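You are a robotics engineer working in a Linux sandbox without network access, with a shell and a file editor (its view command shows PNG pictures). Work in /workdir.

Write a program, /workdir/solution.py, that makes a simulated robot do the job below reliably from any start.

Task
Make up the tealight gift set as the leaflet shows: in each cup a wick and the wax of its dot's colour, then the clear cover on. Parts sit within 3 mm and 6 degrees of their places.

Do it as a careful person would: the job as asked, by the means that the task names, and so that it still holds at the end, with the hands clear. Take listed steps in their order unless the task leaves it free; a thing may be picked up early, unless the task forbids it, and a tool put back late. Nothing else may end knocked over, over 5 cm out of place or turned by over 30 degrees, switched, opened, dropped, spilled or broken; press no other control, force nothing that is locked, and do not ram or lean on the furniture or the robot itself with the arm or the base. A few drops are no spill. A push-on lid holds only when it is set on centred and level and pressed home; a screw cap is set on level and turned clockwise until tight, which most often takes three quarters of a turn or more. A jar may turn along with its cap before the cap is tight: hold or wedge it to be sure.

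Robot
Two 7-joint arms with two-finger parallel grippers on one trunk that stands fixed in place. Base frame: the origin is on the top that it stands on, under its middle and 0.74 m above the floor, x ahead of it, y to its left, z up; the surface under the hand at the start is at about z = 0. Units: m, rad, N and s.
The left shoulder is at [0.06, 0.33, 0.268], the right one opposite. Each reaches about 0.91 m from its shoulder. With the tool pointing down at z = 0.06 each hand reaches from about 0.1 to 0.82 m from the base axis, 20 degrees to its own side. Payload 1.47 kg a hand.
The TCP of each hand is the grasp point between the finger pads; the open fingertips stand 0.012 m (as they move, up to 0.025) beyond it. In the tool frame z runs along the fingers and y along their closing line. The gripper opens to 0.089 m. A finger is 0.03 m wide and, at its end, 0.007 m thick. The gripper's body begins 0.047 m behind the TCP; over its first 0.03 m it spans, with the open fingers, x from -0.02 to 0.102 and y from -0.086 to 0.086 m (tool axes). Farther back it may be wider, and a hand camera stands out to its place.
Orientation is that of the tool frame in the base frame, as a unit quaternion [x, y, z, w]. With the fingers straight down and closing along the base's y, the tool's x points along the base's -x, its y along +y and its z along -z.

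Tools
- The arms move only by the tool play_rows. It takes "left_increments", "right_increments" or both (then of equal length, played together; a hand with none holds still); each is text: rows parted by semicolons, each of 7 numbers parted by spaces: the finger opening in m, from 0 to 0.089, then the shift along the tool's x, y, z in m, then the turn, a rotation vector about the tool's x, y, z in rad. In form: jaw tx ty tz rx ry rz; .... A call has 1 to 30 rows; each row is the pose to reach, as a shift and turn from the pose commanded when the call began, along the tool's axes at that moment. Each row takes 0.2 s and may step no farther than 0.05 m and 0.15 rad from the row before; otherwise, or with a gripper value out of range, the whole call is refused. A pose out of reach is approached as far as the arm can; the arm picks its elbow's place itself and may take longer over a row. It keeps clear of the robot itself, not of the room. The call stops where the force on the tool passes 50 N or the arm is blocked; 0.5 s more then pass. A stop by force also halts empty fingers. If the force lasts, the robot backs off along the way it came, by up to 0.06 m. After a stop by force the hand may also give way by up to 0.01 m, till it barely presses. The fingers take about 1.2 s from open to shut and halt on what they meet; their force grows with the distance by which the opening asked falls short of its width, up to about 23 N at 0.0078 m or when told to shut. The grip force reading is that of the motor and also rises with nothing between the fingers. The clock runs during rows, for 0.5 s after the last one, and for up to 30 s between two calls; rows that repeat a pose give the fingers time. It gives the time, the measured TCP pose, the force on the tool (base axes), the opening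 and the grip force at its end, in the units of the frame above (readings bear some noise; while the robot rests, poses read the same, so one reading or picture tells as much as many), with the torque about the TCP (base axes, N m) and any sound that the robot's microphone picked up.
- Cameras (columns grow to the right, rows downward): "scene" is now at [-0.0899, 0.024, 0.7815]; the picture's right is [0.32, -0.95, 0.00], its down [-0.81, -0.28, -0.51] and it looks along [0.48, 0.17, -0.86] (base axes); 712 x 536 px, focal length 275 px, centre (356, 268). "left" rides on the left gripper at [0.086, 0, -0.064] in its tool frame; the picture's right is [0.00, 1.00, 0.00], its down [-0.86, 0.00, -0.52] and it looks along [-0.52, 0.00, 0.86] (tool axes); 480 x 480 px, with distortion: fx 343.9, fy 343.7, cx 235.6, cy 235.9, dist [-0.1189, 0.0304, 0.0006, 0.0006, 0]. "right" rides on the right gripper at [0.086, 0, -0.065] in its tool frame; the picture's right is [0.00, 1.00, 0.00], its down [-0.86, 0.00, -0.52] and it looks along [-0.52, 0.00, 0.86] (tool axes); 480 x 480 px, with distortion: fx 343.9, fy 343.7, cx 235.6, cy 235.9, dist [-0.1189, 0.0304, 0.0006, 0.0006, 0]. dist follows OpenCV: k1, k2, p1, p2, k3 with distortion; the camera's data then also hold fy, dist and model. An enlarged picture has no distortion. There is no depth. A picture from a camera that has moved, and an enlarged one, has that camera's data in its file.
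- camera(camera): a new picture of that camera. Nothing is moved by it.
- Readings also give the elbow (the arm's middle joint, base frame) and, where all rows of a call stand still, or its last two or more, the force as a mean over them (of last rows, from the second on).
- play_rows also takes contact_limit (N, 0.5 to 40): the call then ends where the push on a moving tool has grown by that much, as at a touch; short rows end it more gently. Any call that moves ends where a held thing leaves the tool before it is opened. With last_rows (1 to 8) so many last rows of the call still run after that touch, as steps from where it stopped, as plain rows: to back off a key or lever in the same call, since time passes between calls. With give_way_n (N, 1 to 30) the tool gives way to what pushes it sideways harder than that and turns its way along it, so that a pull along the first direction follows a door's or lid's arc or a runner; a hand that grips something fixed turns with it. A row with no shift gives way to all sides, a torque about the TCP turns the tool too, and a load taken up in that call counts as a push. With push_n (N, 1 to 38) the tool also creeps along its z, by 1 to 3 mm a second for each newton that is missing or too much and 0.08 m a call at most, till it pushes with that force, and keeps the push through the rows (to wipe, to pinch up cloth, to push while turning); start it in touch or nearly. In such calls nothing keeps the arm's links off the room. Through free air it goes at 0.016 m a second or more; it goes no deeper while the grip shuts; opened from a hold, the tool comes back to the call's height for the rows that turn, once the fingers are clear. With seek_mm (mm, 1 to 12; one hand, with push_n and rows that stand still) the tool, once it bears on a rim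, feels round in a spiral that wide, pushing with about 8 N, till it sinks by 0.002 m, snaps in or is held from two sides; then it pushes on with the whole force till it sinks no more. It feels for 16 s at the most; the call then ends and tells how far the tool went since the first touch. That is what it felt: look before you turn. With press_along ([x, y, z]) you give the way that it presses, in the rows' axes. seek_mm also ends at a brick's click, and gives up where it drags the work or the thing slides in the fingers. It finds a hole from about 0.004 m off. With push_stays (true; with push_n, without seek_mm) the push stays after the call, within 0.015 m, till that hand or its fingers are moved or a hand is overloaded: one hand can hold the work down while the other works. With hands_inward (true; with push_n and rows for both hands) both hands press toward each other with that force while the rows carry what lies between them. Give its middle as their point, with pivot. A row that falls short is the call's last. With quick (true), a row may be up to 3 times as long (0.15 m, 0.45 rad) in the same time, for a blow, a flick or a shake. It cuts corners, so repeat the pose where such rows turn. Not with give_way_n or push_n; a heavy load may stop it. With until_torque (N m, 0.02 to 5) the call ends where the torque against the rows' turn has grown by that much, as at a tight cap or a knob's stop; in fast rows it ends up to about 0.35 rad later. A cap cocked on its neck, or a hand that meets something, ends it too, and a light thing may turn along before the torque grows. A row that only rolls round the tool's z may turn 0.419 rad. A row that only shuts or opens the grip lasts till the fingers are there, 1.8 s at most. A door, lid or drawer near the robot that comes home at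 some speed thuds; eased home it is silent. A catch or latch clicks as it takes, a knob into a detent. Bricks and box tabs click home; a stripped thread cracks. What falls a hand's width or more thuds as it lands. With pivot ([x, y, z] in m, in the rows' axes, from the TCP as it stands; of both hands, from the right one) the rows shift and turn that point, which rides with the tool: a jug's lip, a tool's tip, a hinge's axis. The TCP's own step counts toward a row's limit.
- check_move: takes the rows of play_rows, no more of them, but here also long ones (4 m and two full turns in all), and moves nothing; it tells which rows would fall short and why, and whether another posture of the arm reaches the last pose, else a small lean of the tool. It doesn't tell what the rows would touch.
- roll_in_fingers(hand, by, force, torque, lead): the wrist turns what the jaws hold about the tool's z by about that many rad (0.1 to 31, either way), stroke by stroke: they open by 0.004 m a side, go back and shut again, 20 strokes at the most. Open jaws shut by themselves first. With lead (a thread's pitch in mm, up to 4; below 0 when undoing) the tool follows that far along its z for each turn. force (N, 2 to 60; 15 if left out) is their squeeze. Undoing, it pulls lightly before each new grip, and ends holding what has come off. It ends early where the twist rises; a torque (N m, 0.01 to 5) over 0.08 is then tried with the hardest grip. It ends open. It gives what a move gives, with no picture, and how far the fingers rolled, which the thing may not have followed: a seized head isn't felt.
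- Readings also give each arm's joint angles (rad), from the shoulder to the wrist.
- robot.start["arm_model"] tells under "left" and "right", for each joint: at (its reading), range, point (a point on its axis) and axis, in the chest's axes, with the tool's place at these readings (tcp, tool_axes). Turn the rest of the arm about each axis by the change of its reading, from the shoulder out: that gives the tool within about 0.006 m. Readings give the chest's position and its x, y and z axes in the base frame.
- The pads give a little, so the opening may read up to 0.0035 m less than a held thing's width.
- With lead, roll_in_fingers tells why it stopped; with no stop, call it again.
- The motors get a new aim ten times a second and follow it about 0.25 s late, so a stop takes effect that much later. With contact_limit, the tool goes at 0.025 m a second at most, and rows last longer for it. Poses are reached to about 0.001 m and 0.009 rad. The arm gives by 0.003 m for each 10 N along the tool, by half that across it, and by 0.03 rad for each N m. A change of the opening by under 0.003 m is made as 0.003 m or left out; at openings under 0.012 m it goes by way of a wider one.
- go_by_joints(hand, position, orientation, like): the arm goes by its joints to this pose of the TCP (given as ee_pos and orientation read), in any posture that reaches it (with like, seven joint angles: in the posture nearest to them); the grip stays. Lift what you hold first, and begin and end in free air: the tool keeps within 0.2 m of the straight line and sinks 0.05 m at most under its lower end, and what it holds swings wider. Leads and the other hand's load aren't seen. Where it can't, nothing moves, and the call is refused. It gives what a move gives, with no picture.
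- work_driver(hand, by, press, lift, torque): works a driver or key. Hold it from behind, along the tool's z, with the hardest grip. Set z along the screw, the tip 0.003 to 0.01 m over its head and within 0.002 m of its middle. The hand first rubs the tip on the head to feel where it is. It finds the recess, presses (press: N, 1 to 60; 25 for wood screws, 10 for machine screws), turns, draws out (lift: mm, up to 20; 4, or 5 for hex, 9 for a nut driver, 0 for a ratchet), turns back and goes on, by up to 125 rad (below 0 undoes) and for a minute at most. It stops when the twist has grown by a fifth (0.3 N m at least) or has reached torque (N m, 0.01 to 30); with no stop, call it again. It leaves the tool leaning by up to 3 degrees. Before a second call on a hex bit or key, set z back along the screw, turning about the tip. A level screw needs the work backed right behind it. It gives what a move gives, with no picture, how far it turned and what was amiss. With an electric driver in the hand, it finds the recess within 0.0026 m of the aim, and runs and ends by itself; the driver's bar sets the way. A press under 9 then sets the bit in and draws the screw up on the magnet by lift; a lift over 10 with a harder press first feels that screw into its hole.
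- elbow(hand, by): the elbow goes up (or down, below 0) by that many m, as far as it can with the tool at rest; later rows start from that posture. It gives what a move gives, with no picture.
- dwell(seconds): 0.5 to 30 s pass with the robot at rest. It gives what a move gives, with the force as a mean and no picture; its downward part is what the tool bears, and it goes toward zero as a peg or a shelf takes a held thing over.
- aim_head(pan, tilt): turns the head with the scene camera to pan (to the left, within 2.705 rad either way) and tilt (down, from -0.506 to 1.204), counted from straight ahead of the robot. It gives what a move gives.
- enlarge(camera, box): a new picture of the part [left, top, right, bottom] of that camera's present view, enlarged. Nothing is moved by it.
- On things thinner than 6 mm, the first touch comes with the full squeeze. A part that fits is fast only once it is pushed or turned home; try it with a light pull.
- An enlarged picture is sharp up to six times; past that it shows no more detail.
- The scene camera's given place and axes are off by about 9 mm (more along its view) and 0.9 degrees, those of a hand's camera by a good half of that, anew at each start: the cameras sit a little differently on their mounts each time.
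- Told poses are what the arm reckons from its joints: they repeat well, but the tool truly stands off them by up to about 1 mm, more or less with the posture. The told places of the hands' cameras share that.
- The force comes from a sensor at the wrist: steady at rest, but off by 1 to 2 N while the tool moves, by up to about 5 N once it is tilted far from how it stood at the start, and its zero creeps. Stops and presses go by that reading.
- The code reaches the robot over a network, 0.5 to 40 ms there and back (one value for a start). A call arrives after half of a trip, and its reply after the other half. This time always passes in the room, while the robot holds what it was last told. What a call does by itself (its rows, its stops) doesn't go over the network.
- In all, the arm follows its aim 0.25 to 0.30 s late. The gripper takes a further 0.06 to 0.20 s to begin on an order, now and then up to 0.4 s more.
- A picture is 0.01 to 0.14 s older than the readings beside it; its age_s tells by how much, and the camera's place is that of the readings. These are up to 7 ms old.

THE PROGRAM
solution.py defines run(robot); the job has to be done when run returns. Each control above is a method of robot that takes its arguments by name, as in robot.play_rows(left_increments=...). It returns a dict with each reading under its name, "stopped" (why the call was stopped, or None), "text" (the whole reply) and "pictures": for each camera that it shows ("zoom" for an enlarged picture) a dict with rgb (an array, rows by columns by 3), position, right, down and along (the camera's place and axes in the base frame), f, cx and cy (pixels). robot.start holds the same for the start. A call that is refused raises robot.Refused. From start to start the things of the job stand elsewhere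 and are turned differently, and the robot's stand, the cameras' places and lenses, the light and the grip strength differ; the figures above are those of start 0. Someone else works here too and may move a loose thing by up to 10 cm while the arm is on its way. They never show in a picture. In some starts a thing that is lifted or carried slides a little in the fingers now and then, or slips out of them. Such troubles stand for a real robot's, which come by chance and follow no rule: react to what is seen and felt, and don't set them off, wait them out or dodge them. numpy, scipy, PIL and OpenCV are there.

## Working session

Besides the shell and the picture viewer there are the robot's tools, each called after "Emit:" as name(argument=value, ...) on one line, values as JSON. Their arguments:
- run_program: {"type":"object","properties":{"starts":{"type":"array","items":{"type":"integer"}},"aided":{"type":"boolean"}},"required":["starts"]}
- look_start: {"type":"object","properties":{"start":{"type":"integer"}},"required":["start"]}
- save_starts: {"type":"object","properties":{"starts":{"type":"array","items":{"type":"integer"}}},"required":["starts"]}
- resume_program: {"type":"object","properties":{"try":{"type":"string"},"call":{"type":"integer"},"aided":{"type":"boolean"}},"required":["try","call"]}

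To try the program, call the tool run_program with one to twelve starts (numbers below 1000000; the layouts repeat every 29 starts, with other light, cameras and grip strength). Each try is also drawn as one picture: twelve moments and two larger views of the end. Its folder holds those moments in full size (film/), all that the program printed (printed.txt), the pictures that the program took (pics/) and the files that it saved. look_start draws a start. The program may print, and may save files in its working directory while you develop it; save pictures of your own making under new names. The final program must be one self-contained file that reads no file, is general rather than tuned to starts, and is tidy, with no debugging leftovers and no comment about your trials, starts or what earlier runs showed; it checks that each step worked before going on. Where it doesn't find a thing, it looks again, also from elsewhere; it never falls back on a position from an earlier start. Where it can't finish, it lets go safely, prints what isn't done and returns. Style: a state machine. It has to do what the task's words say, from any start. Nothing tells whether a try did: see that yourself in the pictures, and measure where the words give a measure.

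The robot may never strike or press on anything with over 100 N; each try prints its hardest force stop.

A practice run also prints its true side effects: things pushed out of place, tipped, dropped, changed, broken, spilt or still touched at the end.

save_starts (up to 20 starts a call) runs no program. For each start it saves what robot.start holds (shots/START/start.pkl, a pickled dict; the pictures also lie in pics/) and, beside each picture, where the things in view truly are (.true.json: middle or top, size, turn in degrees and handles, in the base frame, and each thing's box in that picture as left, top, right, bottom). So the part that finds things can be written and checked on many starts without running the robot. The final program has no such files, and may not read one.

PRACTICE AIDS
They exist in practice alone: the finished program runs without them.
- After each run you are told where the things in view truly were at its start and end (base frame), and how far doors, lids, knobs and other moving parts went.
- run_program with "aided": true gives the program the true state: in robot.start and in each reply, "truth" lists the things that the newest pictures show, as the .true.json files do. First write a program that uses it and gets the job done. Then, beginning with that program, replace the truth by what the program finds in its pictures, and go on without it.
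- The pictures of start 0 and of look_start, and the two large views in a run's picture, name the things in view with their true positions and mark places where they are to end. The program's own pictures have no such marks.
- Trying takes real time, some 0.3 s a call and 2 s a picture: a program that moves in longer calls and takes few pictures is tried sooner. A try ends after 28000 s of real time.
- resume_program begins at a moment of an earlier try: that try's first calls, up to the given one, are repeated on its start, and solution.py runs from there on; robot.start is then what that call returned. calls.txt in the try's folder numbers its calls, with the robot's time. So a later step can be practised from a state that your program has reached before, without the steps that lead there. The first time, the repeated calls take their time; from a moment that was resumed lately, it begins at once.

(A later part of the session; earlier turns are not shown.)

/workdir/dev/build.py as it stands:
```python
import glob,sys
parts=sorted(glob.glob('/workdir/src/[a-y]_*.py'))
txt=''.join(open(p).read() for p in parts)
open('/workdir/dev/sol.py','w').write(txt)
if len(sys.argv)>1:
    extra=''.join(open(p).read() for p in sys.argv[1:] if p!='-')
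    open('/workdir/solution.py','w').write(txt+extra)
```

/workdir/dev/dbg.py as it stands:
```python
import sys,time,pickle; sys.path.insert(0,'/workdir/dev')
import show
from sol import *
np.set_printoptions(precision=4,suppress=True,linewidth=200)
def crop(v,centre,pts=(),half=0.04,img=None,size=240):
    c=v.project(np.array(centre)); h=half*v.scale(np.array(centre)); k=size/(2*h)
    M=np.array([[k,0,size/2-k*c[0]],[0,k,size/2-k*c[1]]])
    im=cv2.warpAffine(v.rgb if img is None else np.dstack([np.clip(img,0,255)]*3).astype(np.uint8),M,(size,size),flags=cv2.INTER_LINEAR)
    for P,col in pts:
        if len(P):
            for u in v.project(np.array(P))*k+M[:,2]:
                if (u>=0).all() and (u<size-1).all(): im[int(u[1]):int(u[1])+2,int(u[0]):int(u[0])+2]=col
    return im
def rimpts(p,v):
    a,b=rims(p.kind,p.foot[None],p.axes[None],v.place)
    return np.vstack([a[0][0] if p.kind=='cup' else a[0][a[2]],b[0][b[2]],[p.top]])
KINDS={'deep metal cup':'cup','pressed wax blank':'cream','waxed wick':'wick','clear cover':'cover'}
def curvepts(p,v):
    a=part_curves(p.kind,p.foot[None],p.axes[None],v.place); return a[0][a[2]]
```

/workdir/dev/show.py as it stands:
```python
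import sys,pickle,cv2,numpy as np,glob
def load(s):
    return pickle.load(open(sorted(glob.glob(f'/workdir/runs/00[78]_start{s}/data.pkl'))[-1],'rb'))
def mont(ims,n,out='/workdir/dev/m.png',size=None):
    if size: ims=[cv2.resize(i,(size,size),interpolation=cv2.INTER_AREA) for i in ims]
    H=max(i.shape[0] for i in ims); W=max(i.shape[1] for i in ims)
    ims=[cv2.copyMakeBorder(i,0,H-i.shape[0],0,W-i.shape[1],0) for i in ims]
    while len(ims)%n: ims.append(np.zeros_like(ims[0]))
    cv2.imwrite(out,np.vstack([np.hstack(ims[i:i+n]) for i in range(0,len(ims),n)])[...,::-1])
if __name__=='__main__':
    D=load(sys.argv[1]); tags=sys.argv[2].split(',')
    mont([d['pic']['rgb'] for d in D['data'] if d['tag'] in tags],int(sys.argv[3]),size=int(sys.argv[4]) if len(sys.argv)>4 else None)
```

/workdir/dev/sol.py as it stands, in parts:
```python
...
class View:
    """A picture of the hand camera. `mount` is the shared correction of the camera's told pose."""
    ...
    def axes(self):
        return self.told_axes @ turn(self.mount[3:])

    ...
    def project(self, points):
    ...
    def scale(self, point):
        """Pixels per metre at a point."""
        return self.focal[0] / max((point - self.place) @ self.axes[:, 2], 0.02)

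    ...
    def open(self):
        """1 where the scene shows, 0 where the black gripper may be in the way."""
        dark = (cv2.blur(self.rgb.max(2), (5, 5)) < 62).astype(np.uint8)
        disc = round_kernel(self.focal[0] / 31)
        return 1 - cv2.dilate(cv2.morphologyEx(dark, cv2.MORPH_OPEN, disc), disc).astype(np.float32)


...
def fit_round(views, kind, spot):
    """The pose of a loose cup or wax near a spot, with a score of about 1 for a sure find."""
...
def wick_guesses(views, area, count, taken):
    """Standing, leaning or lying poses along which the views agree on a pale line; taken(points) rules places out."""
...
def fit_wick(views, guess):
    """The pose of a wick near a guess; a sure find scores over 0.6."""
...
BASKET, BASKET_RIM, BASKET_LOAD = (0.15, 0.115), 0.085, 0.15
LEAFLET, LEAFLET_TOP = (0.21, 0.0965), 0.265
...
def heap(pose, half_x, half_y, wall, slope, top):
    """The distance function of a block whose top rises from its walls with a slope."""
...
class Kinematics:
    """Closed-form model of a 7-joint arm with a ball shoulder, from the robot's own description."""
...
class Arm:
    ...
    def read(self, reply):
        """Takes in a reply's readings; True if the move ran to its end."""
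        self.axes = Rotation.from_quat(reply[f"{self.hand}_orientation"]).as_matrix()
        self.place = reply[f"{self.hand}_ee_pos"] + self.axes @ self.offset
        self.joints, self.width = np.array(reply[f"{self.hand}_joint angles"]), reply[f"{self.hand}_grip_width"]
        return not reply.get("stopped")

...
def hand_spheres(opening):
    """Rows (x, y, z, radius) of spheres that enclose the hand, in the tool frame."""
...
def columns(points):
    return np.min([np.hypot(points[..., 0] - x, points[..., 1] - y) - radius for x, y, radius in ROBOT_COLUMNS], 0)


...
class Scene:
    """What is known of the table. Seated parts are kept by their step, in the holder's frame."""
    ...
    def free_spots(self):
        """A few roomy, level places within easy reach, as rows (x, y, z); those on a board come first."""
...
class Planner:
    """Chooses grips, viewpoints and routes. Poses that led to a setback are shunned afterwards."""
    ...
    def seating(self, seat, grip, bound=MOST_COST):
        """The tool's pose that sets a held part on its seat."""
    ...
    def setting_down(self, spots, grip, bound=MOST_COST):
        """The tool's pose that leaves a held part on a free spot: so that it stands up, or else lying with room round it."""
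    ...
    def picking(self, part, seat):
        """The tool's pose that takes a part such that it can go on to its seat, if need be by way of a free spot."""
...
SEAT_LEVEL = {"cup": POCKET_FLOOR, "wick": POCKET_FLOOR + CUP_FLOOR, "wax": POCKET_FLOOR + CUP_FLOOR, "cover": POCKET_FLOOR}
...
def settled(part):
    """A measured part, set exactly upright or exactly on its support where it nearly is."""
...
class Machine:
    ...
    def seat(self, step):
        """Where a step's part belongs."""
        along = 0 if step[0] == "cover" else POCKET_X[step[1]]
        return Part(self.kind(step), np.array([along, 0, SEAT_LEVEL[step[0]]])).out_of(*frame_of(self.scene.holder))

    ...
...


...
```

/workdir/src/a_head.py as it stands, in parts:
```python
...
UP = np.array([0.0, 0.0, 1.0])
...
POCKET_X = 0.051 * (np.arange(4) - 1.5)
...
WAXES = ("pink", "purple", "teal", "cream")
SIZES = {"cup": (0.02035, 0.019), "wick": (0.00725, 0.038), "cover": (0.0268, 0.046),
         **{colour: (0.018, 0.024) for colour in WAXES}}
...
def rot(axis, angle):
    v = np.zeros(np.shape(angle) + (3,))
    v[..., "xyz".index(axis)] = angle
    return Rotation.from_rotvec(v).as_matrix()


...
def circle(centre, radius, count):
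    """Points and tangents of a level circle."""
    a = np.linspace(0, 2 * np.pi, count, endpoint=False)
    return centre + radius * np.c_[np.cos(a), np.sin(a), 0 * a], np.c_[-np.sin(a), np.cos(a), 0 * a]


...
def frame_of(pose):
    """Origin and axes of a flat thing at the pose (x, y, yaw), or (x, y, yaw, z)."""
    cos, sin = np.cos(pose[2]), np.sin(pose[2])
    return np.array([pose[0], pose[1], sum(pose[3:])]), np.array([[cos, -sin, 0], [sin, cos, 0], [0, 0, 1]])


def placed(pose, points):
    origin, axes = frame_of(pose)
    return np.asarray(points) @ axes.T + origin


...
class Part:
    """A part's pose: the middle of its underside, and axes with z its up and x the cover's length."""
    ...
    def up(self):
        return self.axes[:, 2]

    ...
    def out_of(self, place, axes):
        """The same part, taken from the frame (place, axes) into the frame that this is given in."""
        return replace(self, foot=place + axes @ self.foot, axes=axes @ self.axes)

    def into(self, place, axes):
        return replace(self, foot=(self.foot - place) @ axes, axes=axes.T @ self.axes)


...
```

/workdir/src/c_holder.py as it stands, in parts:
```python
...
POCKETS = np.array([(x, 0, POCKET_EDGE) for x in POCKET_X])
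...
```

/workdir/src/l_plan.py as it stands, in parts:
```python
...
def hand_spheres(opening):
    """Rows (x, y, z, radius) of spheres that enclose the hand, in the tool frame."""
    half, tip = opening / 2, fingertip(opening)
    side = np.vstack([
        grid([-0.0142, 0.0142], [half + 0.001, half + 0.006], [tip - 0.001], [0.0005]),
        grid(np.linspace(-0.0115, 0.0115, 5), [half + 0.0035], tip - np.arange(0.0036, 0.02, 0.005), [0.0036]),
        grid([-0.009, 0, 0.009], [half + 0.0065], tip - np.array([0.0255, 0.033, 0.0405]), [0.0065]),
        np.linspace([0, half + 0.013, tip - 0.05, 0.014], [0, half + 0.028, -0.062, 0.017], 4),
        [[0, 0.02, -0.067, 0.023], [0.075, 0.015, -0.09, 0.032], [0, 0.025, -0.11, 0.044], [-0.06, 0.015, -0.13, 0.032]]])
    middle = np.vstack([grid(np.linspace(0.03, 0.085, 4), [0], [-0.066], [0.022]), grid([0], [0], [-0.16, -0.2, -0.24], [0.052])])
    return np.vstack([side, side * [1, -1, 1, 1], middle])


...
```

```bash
        if not self.held and self.arm.jaw < WIDE_OPEN:
            self.arm.grip(WIDE_OPEN)
        return self.snap()

    def look(self, part):
        """Two close views of a part from different sides."""
        views = []
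        for _ in range(2):
            views.append(self.view_from(self.planner.viewpoint(
                part.middle, self.spheres(WIDE_OPEN), self.pose(), views, 0.27 if part.kind == "cover" else 0.2)))
        return views

    def has_hold(self, kind):
        return abs(self.arm.width - PINCH_WIDTH[kind]) < (0.0012 if kind == "wick" else 0.002)

    def let_go(self):
        self.arm.grip(release_opening(self.held.kind))
        self.held = None
        self.moved(self.arm.shift(UP * 0.05))

    def is_new(self, part):
        """Whether a find is neither a known part nor a picture on something tall."""
        clear = min(solid(np.r_[part.middle[:2], 0.055]) for solid in self.scene.obstacles) > -0.01
        return clear and all(distance_to(other, part.middle) > 0.006 for other in self.scene.parts())

    def taken(self, points):
        return np.min([solid(points) - 0.003 for solid in self.scene.known()] + [solid(points) for solid in self.scene.obstacles], 0) < 0.001

    def missing(self, kind):
        wanted = sum(self.kind(step) == kind for step in self.steps if step not in self.scene.seated)
        return wanted - sum(part.kind == kind for part in self.scene.loose + [self.held] if part)

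    def map_obstacles(self):
        wood, known = wood_tones(self.sweep), self.scene.known()
        self.scene.boards = find_boards(self.sweep, wood)
        self.scene.obstacles = find_obstacles(self.sweep, wood, lambda points: np.min([solid(points) for solid in known], 0))

    # ---- states

    def make_room(self):
        """Parks the right arm high up and lifts the left hand over the table."""
        right = Arm(self.robot, "right")
        right.read(self.robot.elbow(hand="right", by=0.3))
        right.shift([-0.03, 0, 0.1])
        self.moved(right.swing(np.array([0.1, -0.6, 0, 1.6, 0, 0.9, np.clip(right.joints[6], -2.5, 2.5)])))
        self.moved(self.arm.glide(np.array([np.clip(self.arm.place[0], 0.25, 0.38), min(self.arm.place[1], 0.65), 0.33])))
        return self.survey

    def survey(self):
        """Sweeps the camera over the table, each time along another path, and finds the holder."""
        axes = pointing(np.pi / 2 + np.pi * (self.sweeps // 2 % 2), 0.45)
        stations = [(0.38 - 0.11 * ((i + self.sweeps) % 2), y, 0.29) for i, y in enumerate(np.linspace(-0.2, 0.7, 10))]
        self.sweep, self.sweeps = [], self.sweeps + 1
        for station in stations[::1 if self.arm.place[1] < 0.25 else -1]:
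            places = (station - axes @ CAMERA_PLACE)[None]
            pose = self.planner.easiest(places, axes[None], self.scene.crowding(self.spheres(WIDE_OPEN), places, axes[None], 0.01))
            if pose.joints is not None:
                self.sweep.append(self.view_from(pose))
        pose = find_holder(self.sweep)
        if self.colours is None:
            require(pose is not None, "the holder is not in sight")
            self.scene.holder = pose
            return self.calibrate
        views = facing_views(self.sweep, self.scene.holder[:2])
        fits = [track_holder(views, self.scene.holder, self.scene.empty_pockets())]
        if pose is not None:
            fits.append(track_holder(facing_views(self.sweep, pose[:2]), np.r_[pose, 0], self.scene.empty_pockets(), 0.004))
        holder, share = max(fits, key=lambda fit: fit[1])
        self.note("holder", holder, [fit[1] for fit in fits])
        require(share > 0.4, "the holder is not in sight")
        self.scene.holder = holder
        return self.take_stock

    def calibrate(self):
        """Looks at the empty holder from all round to fit the camera's mount, and reads the dots."""
        views = [view for view in self.sweep if holder_guesses(view)]
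        self.scene.holder, _ = calibrate(views, self.mount, self.scene.holder)
        self.map_obstacles()
        middle = placed(self.scene.holder, UP * 0.02)
        for yaw, lean in ((1.2, 0.5), (1.2, 0.0), (2.9, 0.1), (4.5, 0.0), (4.5, 0.5)):
            pose = self.planner.viewpoint(middle, self.spheres(WIDE_OPEN), self.pose(), (), 0.19, yaw + np.array([0, -0.4, 0.4]), [lean])
            if pose.joints is not None:
                views.append(self.view_from(pose))
        holder, share = calibrate(views, self.mount, self.scene.holder)
        colours = [colour_at(views, dot) for dot in placed(holder, DOTS)]
        self.note("calibrated", holder, self.mount, share, colours)
        require(share > 0.4 and set(colours) == set(WAXES), "the holder and its dots don't read clearly")
        self.arm.grip(0.04)
        self.arm.offset += finger_offset(self.snap(FINGER_BOX).within(self.arm.place, self.arm.axes), self.arm.width)
        self.arm.grip(WIDE_OPEN)
        self.note("offset", self.arm.offset)
        self.scene.holder, self.colours = np.r_[holder, 0], colours
        pockets = np.argsort(columns(placed(holder, POCKETS))).tolist()
        self.steps = [*product(("cup", "wick", "wax"), pockets), ("cover", None)]
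        return self.take_stock

    def take_stock(self):
        """Finds the loose parts in the sweep; wicks that it shows only faintly get a closer look."""
        earlier, self.scene.loose = [part for part in self.scene.loose if part.kind == "wick"], []
        for kind in ("cover", *WAXES, "cup"):
            for part in candidates(self.sweep, kind, WORK_AREA, self.taken) if self.missing(kind) > 0 else []:
                if part.score > SURE[kind] and self.missing(kind) > 0 and self.is_new(part):
                    self.scene.loose.append(part)
        self.map_obstacles()
        guesses = candidates(self.sweep, "wick", WORK_AREA, self.taken) if self.missing("wick") > 0 else []
        guesses, looks = sorted(guesses + [replace(part, score=SURE["wick"]) for part in earlier], key=lambda part: -part.score), 0
        while guesses and self.missing("wick") > 0:
            guess = guesses.pop(0)
            if not self.is_new(guess):
                continue
            if guess.score > SURE["wick"]:
                self.scene.loose.append(guess)
            elif looks < 6:
                views, looks = self.look(guess), looks + 1
                finds = [measure(views, guess), *candidates(views, "wick", guess.middle[:2] + [[-0.09], [0.09]], self.taken)]
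                self.note("close look", guess, finds)
                guesses[:0] = [part for part in finds if part.score > SURE["wick"]]
        return self.choose

    def choose(self):
        """Takes up the first step that isn't done, and a part for it."""
        self.step = next((step for step in self.steps if step not in self.scene.seated), None)
        if self.held:
            return self.carry if self.step and self.held.kind == self.kind(self.step) else self.set_down
        if self.step is None:
            return self.finish
        parts = sorted((part for part in self.scene.loose if part.kind == self.kind(self.step)), key=lambda part: part.tilt)
        require(parts, "no such part is in sight")
        self.part = parts[self.setbacks[self.step] // 2 % len(parts)]
        return self.locate

    def locate(self):
        """Measures the chosen part from close by."""
        found = measure(self.look(self.part), self.part)
        self.scene.loose.remove(self.part)
        self.note("located", found)
        require(found.score > SURE[found.kind], "the part is not where it was")
        self.scene.loose.append(found)
        self.part = found
        return self.grasp

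    def grasp(self):
        """Takes the part and lifts it."""
        arm, part = self.arm, self.part
        pose = self.planner.picking(part, self.seat(self.step))
        require(pose.joints is not None, "there is no room to take the part")
        self.note("pick", pose.place, pose.axes[:, 2], pose.cost, part.into(pose.place, pose.axes))
        arm.grip(approach_opening(part.kind))
        self.travel(self.planner.beside(pose, -APPROACH * pose.axes[:, 2]))
        shift, likeness = level_shift(self.snap(), part, 0.004)
        self.note("shift", shift, likeness)
        require(likeness > 0.3, "the part has been moved")
        self.moved(arm.glide(pose.place + shift - 0.015 * pose.axes[:, 2], pose.axes))
        arm.glide(pose.place + shift, pose.axes, contact_limit=3)
        require(np.linalg.norm(arm.place - pose.place - shift) < 0.003, "the fingers met something")
        arm.grip(max(PINCH_WIDTH[part.kind] - 0.005, 0))
        require(self.has_hold(part.kind), "the fingers missed the part")
        held = replace(part, foot=part.foot + shift).into(arm.place, arm.axes)
        self.scene.loose.remove(part)
        self.held = squeezed(held)
        self.moved(arm.shift(UP * 0.02))
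        self.moved(arm.shift(-0.04 * arm.axes[:, 2]))
        require(self.has_hold(part.kind), "the part slipped out")
        return self.carry

    def carry(self):
        """Brings the held part over its seat, and measures both in the same place."""
        seat = self.seat(self.step)
        pose = self.planner.seating(seat, self.held)
        if pose.joints is None:
            return self.set_down
        shift = UP * (HOVER_LEVEL - seat.foot[2]) + (seat.axes[:, 1] * 0.07 if seat.kind == "cover" else 0)
        self.travel(self.planner.beside(pose, shift))
        holder, share = track_holder([self.snap()], self.scene.holder, self.scene.empty_pockets())
        self.note("holder", holder, share)
        require(share > 0.4, "the holder has been moved")
        self.scene.holder = holder
        held = fit_held(self.snap(FINGER_BOX).within(self.arm.place, self.arm.axes).whole(), self.held)
        self.note("held", self.held, held)
        require(self.has_hold(held.kind), "the part slipped out")
        if held.kind != "wick":
            self.held = held
        return self.insert

    def insert(self):
        """Lowers the held part onto its seat and lets go."""
        arm, seat, (entry, push, short) = self.arm, self.seat(self.step), INSERTION[self.step[0]]
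        now = self.held.out_of(arm.place, arm.axes)
        axes = upright_along(now.up).T @ arm.axes
        if seat.kind == "cover":
            axes = rot("z", wrap(2 * (self.scene.holder[2] - flat_pose(now)[2])) / 2) @ axes
        place = seat.foot - axes @ self.held.foot
        self.moved(arm.glide(place + UP * (HOVER_LEVEL - seat.foot[2]), axes))
        for _ in range(2):
            self.moved(arm.glide(place + UP * (entry + 0.005), axes, contact_limit=3))
        arm.glide(place - UP * 0.002, axes, step=0.003, contact_limit=push)
        self.note("inserted", arm.place - place)
        if arm.place[2] - place[2] > short and seat.kind in ("cup", "cover"):
            arm.play(np.zeros((3, 6)), push_n=9, seek_mm=5, press_along=(-UP @ arm.axes).round(4).tolist())
            self.note("sought", arm.place - place)
        require(self.has_hold(seat.kind) and arm.place[2] - place[2] < short, "the part doesn't go in")
        self.let_go()
        return self.verify

    def verify(self):
        """Checks that the part sits on its seat."""
        views = self.look(self.seat(self.step))
        empty = [i for i in self.scene.empty_pockets() if i != self.step[1]]
        holder, share = track_holder(views, self.scene.holder, empty)
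        if share > 0.4:
            self.scene.holder = holder
        seat = self.seat(self.step)
        found = refit(views, seat, 0.002, 0.06)
        self.note("verify", share, found, found.foot - seat.foot, found.tilt)
        self.scene.seated[self.step] = seat.into(*frame_of(self.scene.holder))
        return self.choose

    def set_down(self):
        """Leaves the held part on a free spot, from where it can be taken anew."""
        pose = self.planner.setting_down(self.scene.free_spots(), self.held)
        require(pose.joints is not None, "there is no room to set the part down")
        self.note("set down", pose.place, pose.axes[:, 2], pose.cost, self.held.out_of(pose.place, pose.axes))
        self.travel(self.planner.beside(pose, UP * 0.05))
        self.moved(self.arm.glide(pose.place + UP * 0.012, pose.axes))
        self.arm.glide(pose.place - UP * 0.008, pose.axes, step=0.002, contact_limit=2)
        self.note("touched", self.arm.place - pose.place)
        part = self.held.out_of(self.arm.place, self.arm.axes)
        self.let_go()
        if part.kind != "cover" and part.tilt < 0.8:
            part = Part(part.kind, part.foot - UP * foot_height(part.kind, part.up[2]))
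        self.scene.loose.append(part)
        self.part = part
        return self.locate if self.step and part.kind == self.kind(self.step) else self.choose

    def recover(self):
        """Gets the hand clear after a setback."""
        if self.goal:
            self.planner.shunned.append(self.goal)
        if self.held and not self.has_hold(self.held.kind):
            self.held = None
        if not self.held:
            self.arm.grip(min(max(self.arm.jaw, self.arm.width + 0.008), WIDE_OPEN))
        if self.arm.place[2] < 0.1:
            self.arm.shift(UP * 0.015)
            self.arm.shift(UP * 0.02 - 0.04 * self.arm.axes[:, 2])
        return self.survey if self.sweeps else self.make_room

    def finish(self):
        """Sets down what is still held and takes the hand away."""
        if self.held and self.has_hold(self.held.kind):
            self.set_down()
        self.held = None
        places, axes = np.array([[0.3, 0.3, 0.32]]), pointing(np.pi)[None]
        self.travel(self.planner.easiest(places, axes, np.zeros(1)))

    def note(self, *args):
        pass


def squeezed(part):
    """A part in the tool frame, as the closing pads leave it: centred between them and square to them."""
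    axes = part.axes @ rot("z", np.arctan2(-part.axes[1, 0], part.axes[1, 1]))
    axes = rot("y", np.arctan2(axes[0, 2], axes[2, 2]))
    return replace(part, foot=part.top * [1, 0, 1] - axes[:, 2] * SIZES[part.kind][1], axes=axes)


def run(robot):
    Machine(robot).run()
E
python3 - <<'E'
def sub(f,a,b):
    s=open(f).read(); assert s.count(a)==1,(f,a,s.count(a)); open(f,'w').write(s.replace(a,b))
sub('/workdir/src/m_machine.py',"""    axes = part.axes @ rot("z", np.arctan2(-part.axes[1, 0], part.axes[1, 1]))
    axes = rot("y", np.arctan2(axes[0, 2], axes[2, 2]))
""","""    axes = rot("y", np.arctan2(part.up[0], part.up[2]))
""")
sub('/workdir/src/a_head.py',"from copy import copy\n","from collections import Counter\nfrom copy import copy\n")
E
cat > dev/spy.py <<'E'


import pickle, time, traceback
np.set_printoptions(precision=4, suppress=True, linewidth=250)
NAMES={'deep metal cup':'cup','pressed wax blank':'wax','waxed wick':'wick','clear cover':'cover','tealight holder':'holder'}
class SpyRobot:
    def __init__(s,robot,log): s.r=robot; s.start=robot.start; s.Refused=robot.Refused; s.log=log; s.truth=[]; s.n=0; s.last=robot.start
    def __getattr__(s,name):
        def call(**k):
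            s.n+=1
            try: o=getattr(s.r,name)(**k)
            except s.Refused as e: print(f'   #{s.n} {name} REFUSED',e,k if name!='play_rows' else '',file=s.log); raise
            if o.get('truth') is not None and name in('camera','enlarge'): s.truth=[t for t in o['truth'] if 'size' in t]
            if name in('camera','enlarge'): s.pic=o['pictures']['left' if name=='camera' else 'zoom']
            else: s.last=o
            snd=[l for l in o['text'].split('\n') if 'sound' in l.lower() or 'microphone' in l.lower()]
            if o.get('stopped') or snd or 'seek_mm' in k: print(f'   #{s.n} {name} stop:',str(o.get('stopped'))[:130],snd,'p',o.get('left_ee_pos'),'F',o.get('left_wrist_force'),'w',o.get('left_grip_width'),o['text'][:300] if 'seek_mm' in k else '',file=s.log)
            return o
        return call
class SpyMachine(Machine):
    def __init__(s,robot):
        s.log=open('log.txt','w',buffering=1); s.data=[]; s.state=None; s.t0=time.time()
        super().__init__(SpyRobot(robot,s.log))
        for n in 'make_room survey calibrate take_stock choose locate grasp carry insert verify inspect set_down recover finish'.split():
            if hasattr(s,n): setattr(s,n,s.wrap(n,getattr(s,n)))
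    def wrap(s,n,f):
        def g():
            s.state=n; s.data.append(dict(state=n,step=s.step,call=s.robot.n,part=s.pk(s.part),held=s.pk(s.held),holder=s.scene.holder,loose=[s.pk(p) for p in s.scene.loose],seated={k:s.pk(p) for k,p in s.scene.seated.items()},pics=[],offset=s.arm.offset.copy(),colours=s.colours))
            if n!='choose': print(f'[{n}] {s.step} call {s.robot.n} clock {s.robot.last["clock"]:.0f} real {time.time()-s.t0:.0f} cpu {time.process_time():.0f}',file=s.log)
            try: r=f()
            except Exception as e: print('  !! SETBACK' if isinstance(e,(Setback,s.robot.Refused)) else traceback.format_exc(),e,'w',s.arm.width,file=s.log); raise
            if n=='take_stock':
                T=[t for d in s.data[-3:] for p in d['pics'] for t in p['truth']]
                for p in s.scene.loose: print('     ',s.fmt(p,T),file=s.log)
            return r
        return g
    def pk(s,p): return p and (p.kind,p.foot,p.axes,p.score)
    def snap(s,box=None):
        v=super().snap(box)
        pic=dict(s.robot.pic); pic['rgb']=cv2.imencode('.png',pic['rgb'])[1]
        s.data[-1]['pics'].append(dict(pic=pic,p=s.arm.place,R=s.arm.axes,w=s.arm.width,truth=s.robot.truth,box=box,held=s.pk(s.held)))
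        return v
    def fmt(s,a,T=None):
        if isinstance(a,list): return '['+', '.join(s.fmt(x) for x in a)+']'
        if isinstance(a,Part):
            k='wax' if a.kind in WAXES else a.kind
            T=[t for t in (T or s.robot.truth) if NAMES.get(t['name'])==k]
            x=min(T,key=lambda t:np.linalg.norm(a.middle-t['centre'])) if T else None
            e=f" err{((a.middle-x['centre'])*1000).round(1)} t{x['tilt']}" if x and np.linalg.norm(a.middle-x['centre'])<0.02 else ''
            return f"<{a.kind} {(a.middle*1000).round(1)} up{a.up.round(2)} t{np.degrees(a.tilt):.0f} s{a.score:.2f}{e}>"
        if isinstance(a,float): return f'{a:.3f}'
        return str(a)
    def note(s,*a):
        extra=''
        if a[0] in('holder','calibrated'): extra=[(t['centre'],t['yaw']) for t in s.robot.truth if 'holder' in t['name']]
        if a[0]=='held': extra='world '+s.fmt(a[1].out_of(s.arm.place,s.arm.axes))+s.fmt(a[2].out_of(s.arm.place,s.arm.axes))
        print('  ',*[s.fmt(x) for x in a],extra,file=s.log)
def run(robot):
    m=SpyMachine(robot)
    try: m.run()
    finally: pickle.dump(dict(data=m.data,mount=m.mount,start={k:v for k,v in robot.start.items() if k!='pictures'}),open('data.pkl','wb'))
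    print('calls',m.robot.n,'real',round(time.time()-m.t0))
E
python3 dev/build.py dev/spy.py; python3 -c "import solution"; df -h /workdir | tail -1
```

```text
/dev/vda        252G  2.4G   79G   3% /
```

```bash
cd /workdir; cat > dev/tplan.py <<'E'
import sys; sys.path.insert(0,'dev')
from dbg import *
import os
np.set_printoptions(precision=2)
C=pickle.load(open('dev/cal.pkl','rb'))
def scene_of(s):
    f=f'dev/scene{s}.pkl'; D=show.load(s); mount,h=C[s]
    V=[View(d['pic'],mount) for d in D['data'] if d['tag']=='survey']; VA=[View(d['pic'],mount) for d in D['data'] if d['tag'] in('part','survey')]
    if not os.path.exists(f):
        P=[]
        for t in D['things']:
            k=KINDS.get(t['name'])
            if not k: continue
            c=np.array(t['centre'])
            if k=='cover': P.append((k,c-UP*0.023,rot('z',np.radians(t['yaw']))))
            elif not t['tilt']: P.append((k,c-UP*SIZES[k][1]/2,np.eye(3)))
            else:
                W=[View(d['pic'],mount) for d in D['data'] if d['tag']=='part' and d['extra']['centre']==t['centre']] or V
                if k=='wick': p=max((fit_wick(W,g) for g in wick_guesses(W,c[:2]+np.array([[-.035,-.035],[.035,.035]]),3,lambda p:p[...,0]<0)),key=lambda p:p.score-5*np.linalg.norm(p.middle-c))
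                else: p=max((fit_round(W,kk,c[:2]) for kk in ([k] if k=='cup' else WAXES)),key=lambda p:p.score)
                p=settled(p); P.append((k,p.foot,p.axes))
        pickle.dump(P,open(f,'wb'))
    sc=Scene(np.r_[h,0]); sc.loose=[Part(*p) for p in pickle.load(open(f,'rb'))]
    for t in D['things']:
        pose=np.r_[t['centre'][:2],np.radians(t['yaw'])]
        if 'board' in t['name']: sc.boards.append((pose,t['size'][0]/2,t['size'][1]/2))
    T={n:[np.r_[t['centre'][:2],np.radians(t['yaw'])] for t in D['things'] if n in t['name']][0] for n in('leaflet','basket')}
    ya=T['basket'].copy()
    sc.obstacles=[heap(T['leaflet']+[0.004,0,0],*np.add(LEAFLET,0.007),0,LEAFLET_TOP/LEAFLET[1],LEAFLET_TOP+0.01),heap(T['basket'],*np.add(BASKET,0.001),BASKET_RIM+0.002,1.3,BASKET_LOAD)]
    return D,sc
def gdesc(g): return f'lean{np.degrees(np.arctan2(g.up[0],-g.up[2])):.0f}'
if __name__=='__main__':
  for s in [int(a) for a in sys.argv[1:]] or C:
    D,sc=scene_of(s); pl=Planner(Kinematics(D['start'],'left'),sc); print('---',s,sc.holder,sc.free_spots()[:3].tolist())
    order=np.argsort(columns(placed(sc.holder,POCKETS)))
    for k,layer in (('cup','cup'),('wick','wick'),('cream','wax'),('cover','cover')):
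        for i,p in zip(order,sorted([p for p in sc.loose if p.kind==k],key=lambda p:p.tilt)):
            t=time.time(); seat=Part(k,np.array([0 if k=='cover' else POCKET_X[i],0,SEAT_LEVEL[layer]])); sw=seat.out_of(*frame_of(sc.holder))
            pose=pl.picking(p,sw); line=f'{k} {(p.middle*1000).round()} t{np.degrees(p.tilt):.0f} '
            if pose.joints is not None:
                g=squeezed(p.into(pose.place,pose.axes)); sc.loose.remove(p)
                line+=f'pick tool{np.degrees(np.arccos(-pose.axes[2,2])):.0f} c{pose.cost:.1f} {gdesc(g)} top{(g.top*1000).round()} '
                q=pl.seating(sw,g)
                if q.joints is None:
                    q=pl.setting_down(sc.free_spots(),g)
                    line+='NO RELAY' if q.joints is None else f'relay tool{np.degrees(np.arccos(-q.axes[2,2])):.0f} c{q.cost:.1f} tilt{np.degrees(g.out_of(q.place,q.axes).tilt):.0f}'
                else: line+=f'seat c{q.cost:.1f}'
            else: line+='NO PICK'; q=pose
            sc.seated[(layer,i)]=seat
            if p.tilt>0.1 or 'seat' not in line or q.cost>2.5 or pose.cost>1.5: print(line,round(time.time()-t,1),flush=True)
E
python3 dev/tplan.py 2>&1 | cut -c1-200
python3 - <<'E'
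import sys; sys.path.insert(0,'dev')
from dbg import *
st=pickle.load(open('shots/0/start.pkl','rb')); v=View(st['pictures']['scene'],np.zeros(6)); im=cv2.resize(v.rgb,None,fx=4,fy=4,interpolation=cv2.INTER_CUBIC)
for hand in('left','right'):
    A=Rotation.from_quat(st[hand+'_orientation']).as_matrix(); S=hand_spheres(0.089); P=S[:,:3]@A.T+st[hand+'_ee_pos']
    for p,r in zip(P,S[:,3]): cv2.circle(im,tuple((v.project(p)*4+1.5).astype(int).tolist()),int(r*v.scale(p)*4),(255,0,0),1)
cv2.imwrite('dev/m.png',im[200:900,1050:2150,::-1])
E
```

```text
/workdir/dev/tplan.py:42: RuntimeWarning: invalid value encountered in arccos
  line+=f'pick tool{np.degrees(np.arccos(-pose.axes[2,2])):.0f} c{pose.cost:.1f} {gdesc(g)} top{(g.top*1000).round()} '
--- 1 [ 0.25  0.13 -0.1   0.  ] [[0.3525000000000001, 0.26000000000000034, 0.009], [0.42500000000000016, 0.2025000000000003, 0.0], [0.43250000000000016, 0.05750000000000016, 0.0]]
wick [250. 478.  20.] t36 pick tool7 c0.6 lean-43 top[-20.   0.  13.] relay tool35 c0.4 tilt8 5.3
wick [293. 473.  18.] t50 pick tool11 c0.6 lean-60 top[-19.   0.  18.] relay tool44 c0.8 tilt16 5.3
wick [462. 293.  12.] t106 pick tool6 c0.1 lean-112 top[-14.   0.  32.] relay tool13 c3.6 tilt99 4.3
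cream [298. -56.  19.] t28 pick tool28 c0.3 lean-0 top[-0.  0. 19.] seat c0.3 2.1
--- 9 [ 0.3   0.11 -1.63  0.  ] [[0.2425, 0.37250000000000044, 0.009], [0.3725000000000001, -0.11249999999999999, 0.009], [0.41500000000000015, 0.1025000000000002, 0.0]]
cream [323. -36.  18.] t23 pick tool23 c0.2 lean0 top[ 0.  0. 19.] seat c0.3 1.4
cream [431. -44.  18.] t24 pick tool24 c0.2 lean0 top[ 0.  0. 19.] seat c0.3 1.4
--- 10 [0.19 0.19 2.91 0.  ] [[0.2725, 0.3150000000000004, 0.0], [0.29750000000000004, 0.3175000000000004, 0.0], [0.32000000000000006, 0.3050000000000004, 0.0]]
cup [166. 378.  17.] t24 pick tool35 c0.7 lean-26 top[ 6.  0. 19.] seat c0.5 1.6
wick [253. 624.  18.] t47 pick tool5 c0.9 lean-52 top[-18.   0.  17.] relay tool36 c0.6 tilt16 4.5
--- 11 [ 0.25  0.24 -1.47  0.  ] [[0.29500000000000004, 0.4450000000000005, 0.009], [0.4500000000000002, -0.11499999999999999, 0.0], [0.4600000000000002, -0.08999999999999997, 0.0]]
cup [370. 372.  16.] t19 pick tool19 c0.2 lean-0 top[-0.  0. 18.] seat c0.2 1.2
wick [453. 450.  24.] t64 pick tool38 c1.6 lean-26 top[ 3.  0. 14.] seat c0.3 4.5
cream [261.  91.  19.] t27 pick tool19 c0.3 lean-9 top[-0.  0. 19.] seat c0.4 1.5
--- 13 [0.21 0.19 0.31 0.  ] [[0.24, 0.41750000000000054, 0.009], [0.4600000000000002, 0.47500000000000053, 0.0], [0.30750000000000005, 0.3925000000000004, 0.009]]
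cup [254. 328.  16.] t22 pick tool22 c0.2 lean0 top[-0.  0. 18.] seat c0.2 1.1
wick [257. 573.  18.] t49 pick tool12 c1.1 lean-52 top[-18.   0.  17.] relay tool44 c0.6 tilt8 3.6
wick [164. 571.  15.] t65 pick tool4 c0.8 lean-69 top[-19.   0.  19.] relay tool45 c1.1 tilt24 3.7
cream [171.  46.  19.] t25 pick tool25 c0.3 lean0 top[-0.  0. 19.] seat c0.4 1.7
cream [249.  46.  19.] t25 pick tool17 c0.2 lean9 top[ 0.  0. 19.] seat c0.4 2.3
--- 15 [0.34 0.28 2.87 0.  ] [[0.29000000000000004, 0.47500000000000053, 0.009], [0.31750000000000006, 0.060000000000000164, 0.009], [0.24, 0.19250000000000028, 0.0]]
cream [346. 157.  17.] t20 pick tool20 c0.2 lean-0 top[-0.  0. 19.] seat c0.3 1.5
--- 21 [0.25 0.29 0.04 0.  ] [[0.4600000000000002, 0.5725000000000006, 0.0], [0.3325000000000001, 0.4200000000000005, 0.009], [0.4600000000000002, 0.4725000000000005, 0.0]]
wick [130. 605.   5.] t98 pick tool55 c1.8 lean-43 top[-20.   0.  14.] relay tool35 c0.4 tilt8 4.2
--- 22 [0.21 0.14 3.13 0.  ] [[0.27, 0.3825000000000004, 0.009], [0.4600000000000002, 0.47000000000000053, 0.0], [0.3500000000000001, 0.47000000000000053, 0.009]]
cup [336. 273.  15.] t16 pick tool16 c0.1 lean-0 top[-0.  0. 18.] seat c0.2 1.2
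cup [244. 282.  18.] t27 pick tool27 c0.2 lean0 top[-0.  0. 18.] seat c0.2 1.5
cream [173.  -1.  18.] t22 pick tool13 c0.1 lean-9 top[-0.  0. 19.] seat c0.4 1.7
--- 24 [ 0.32  0.3  -3.08  0.  ] [[0.3825000000000001, 0.16750000000000026, 0.0], [0.3775000000000001, 0.40750000000000053, 0.009], [0.265, 0.5725000000000006, 0.009]]
wick [211. 628.  19.] t40 pick tool10 c0.6 lean-43 top[-20.   0.  13.] relay tool35 c0.4 tilt8 4.8
wick [375. 622.   5.] t96 pick tool16 c6.1 lean-112 top[-14.   0.  33.] relay tool13 c3.5 tilt99 1.9
--- 25 [ 0.24  0.09 -1.73  0.  ] [[0.3625000000000001, 0.02000000000000013, 0.0], [0.30750000000000005, 0.38000000000000045, 0.009], [0.4600000000000002, 0.46250000000000047, 0.0]]
cream [160. -71.  19.] t29 pick tool14 c0.2 lean-26 top[-1.  0. 19.] seat c0.9 1.4
--- 27 [ 0.28  0.27 -0.3   0.  ] [[0.24, 0.14750000000000024, 0.0], [0.2425, -0.12, 0.009], [0.3500000000000001, 0.4975000000000006, 0.009]]
--- 28 [0.25 0.04 3.06 0.  ] [[0.3375000000000001, 0.3000000000000004, 0.009], [0.3450000000000001, 0.16500000000000026, 0.0], [0.41500000000000015, 0.13500000000000023, 0.0]]
cup [252. 227.  18.] t28 pick tool28 c0.2 lean-0 top[-0.  0. 18.] seat c0.2 1.5
wick [239. 473.  19.] t44 pick tool13 c0.5 lean-52 top[-18.   0.  17.] relay tool44 c0.6 tilt8 3.7
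```

View /workdir/dev/m.png

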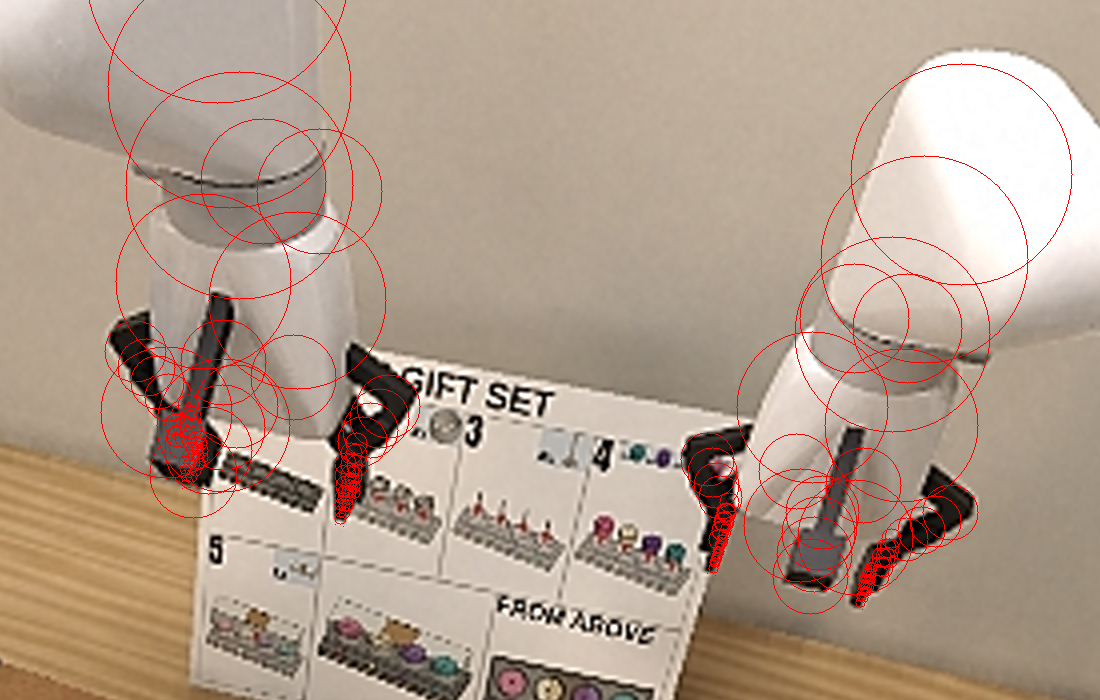

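```bash
cd /workdir; python3 - <<'E'
def sub(f,a,b):
    s=open(f).read(); assert s.count(a)==1,(f,a,s.count(a)); open(f,'w').write(s.replace(a,b))
sub('src/l_plan.py',"""        np.linspace([0, half + 0.013, tip - 0.05, 0.014], [0, half + 0.028, -0.062, 0.017], 4),
        [[0, 0.02, -0.067, 0.023], [0.075, 0.015, -0.09, 0.032], [0, 0.025, -0.11, 0.044], [-0.06, 0.015, -0.13, 0.032]]])""",
"""        np.linspace([0, half + 0.013, tip - 0.05, 0.014], [0, half + 0.031, -0.066, 0.017], 4),
        [[0, half / 2 + 0.04, -0.082, 0.02], [0, 0.02, -0.067, 0.023], [0.075, 0.015, -0.09, 0.032],
         [0, 0.025, -0.11, 0.044], [-0.06, 0.015, -0.13, 0.032]]])""")
E
python3 dev/build.py dev/spy.py
```

```text
(no output)
```

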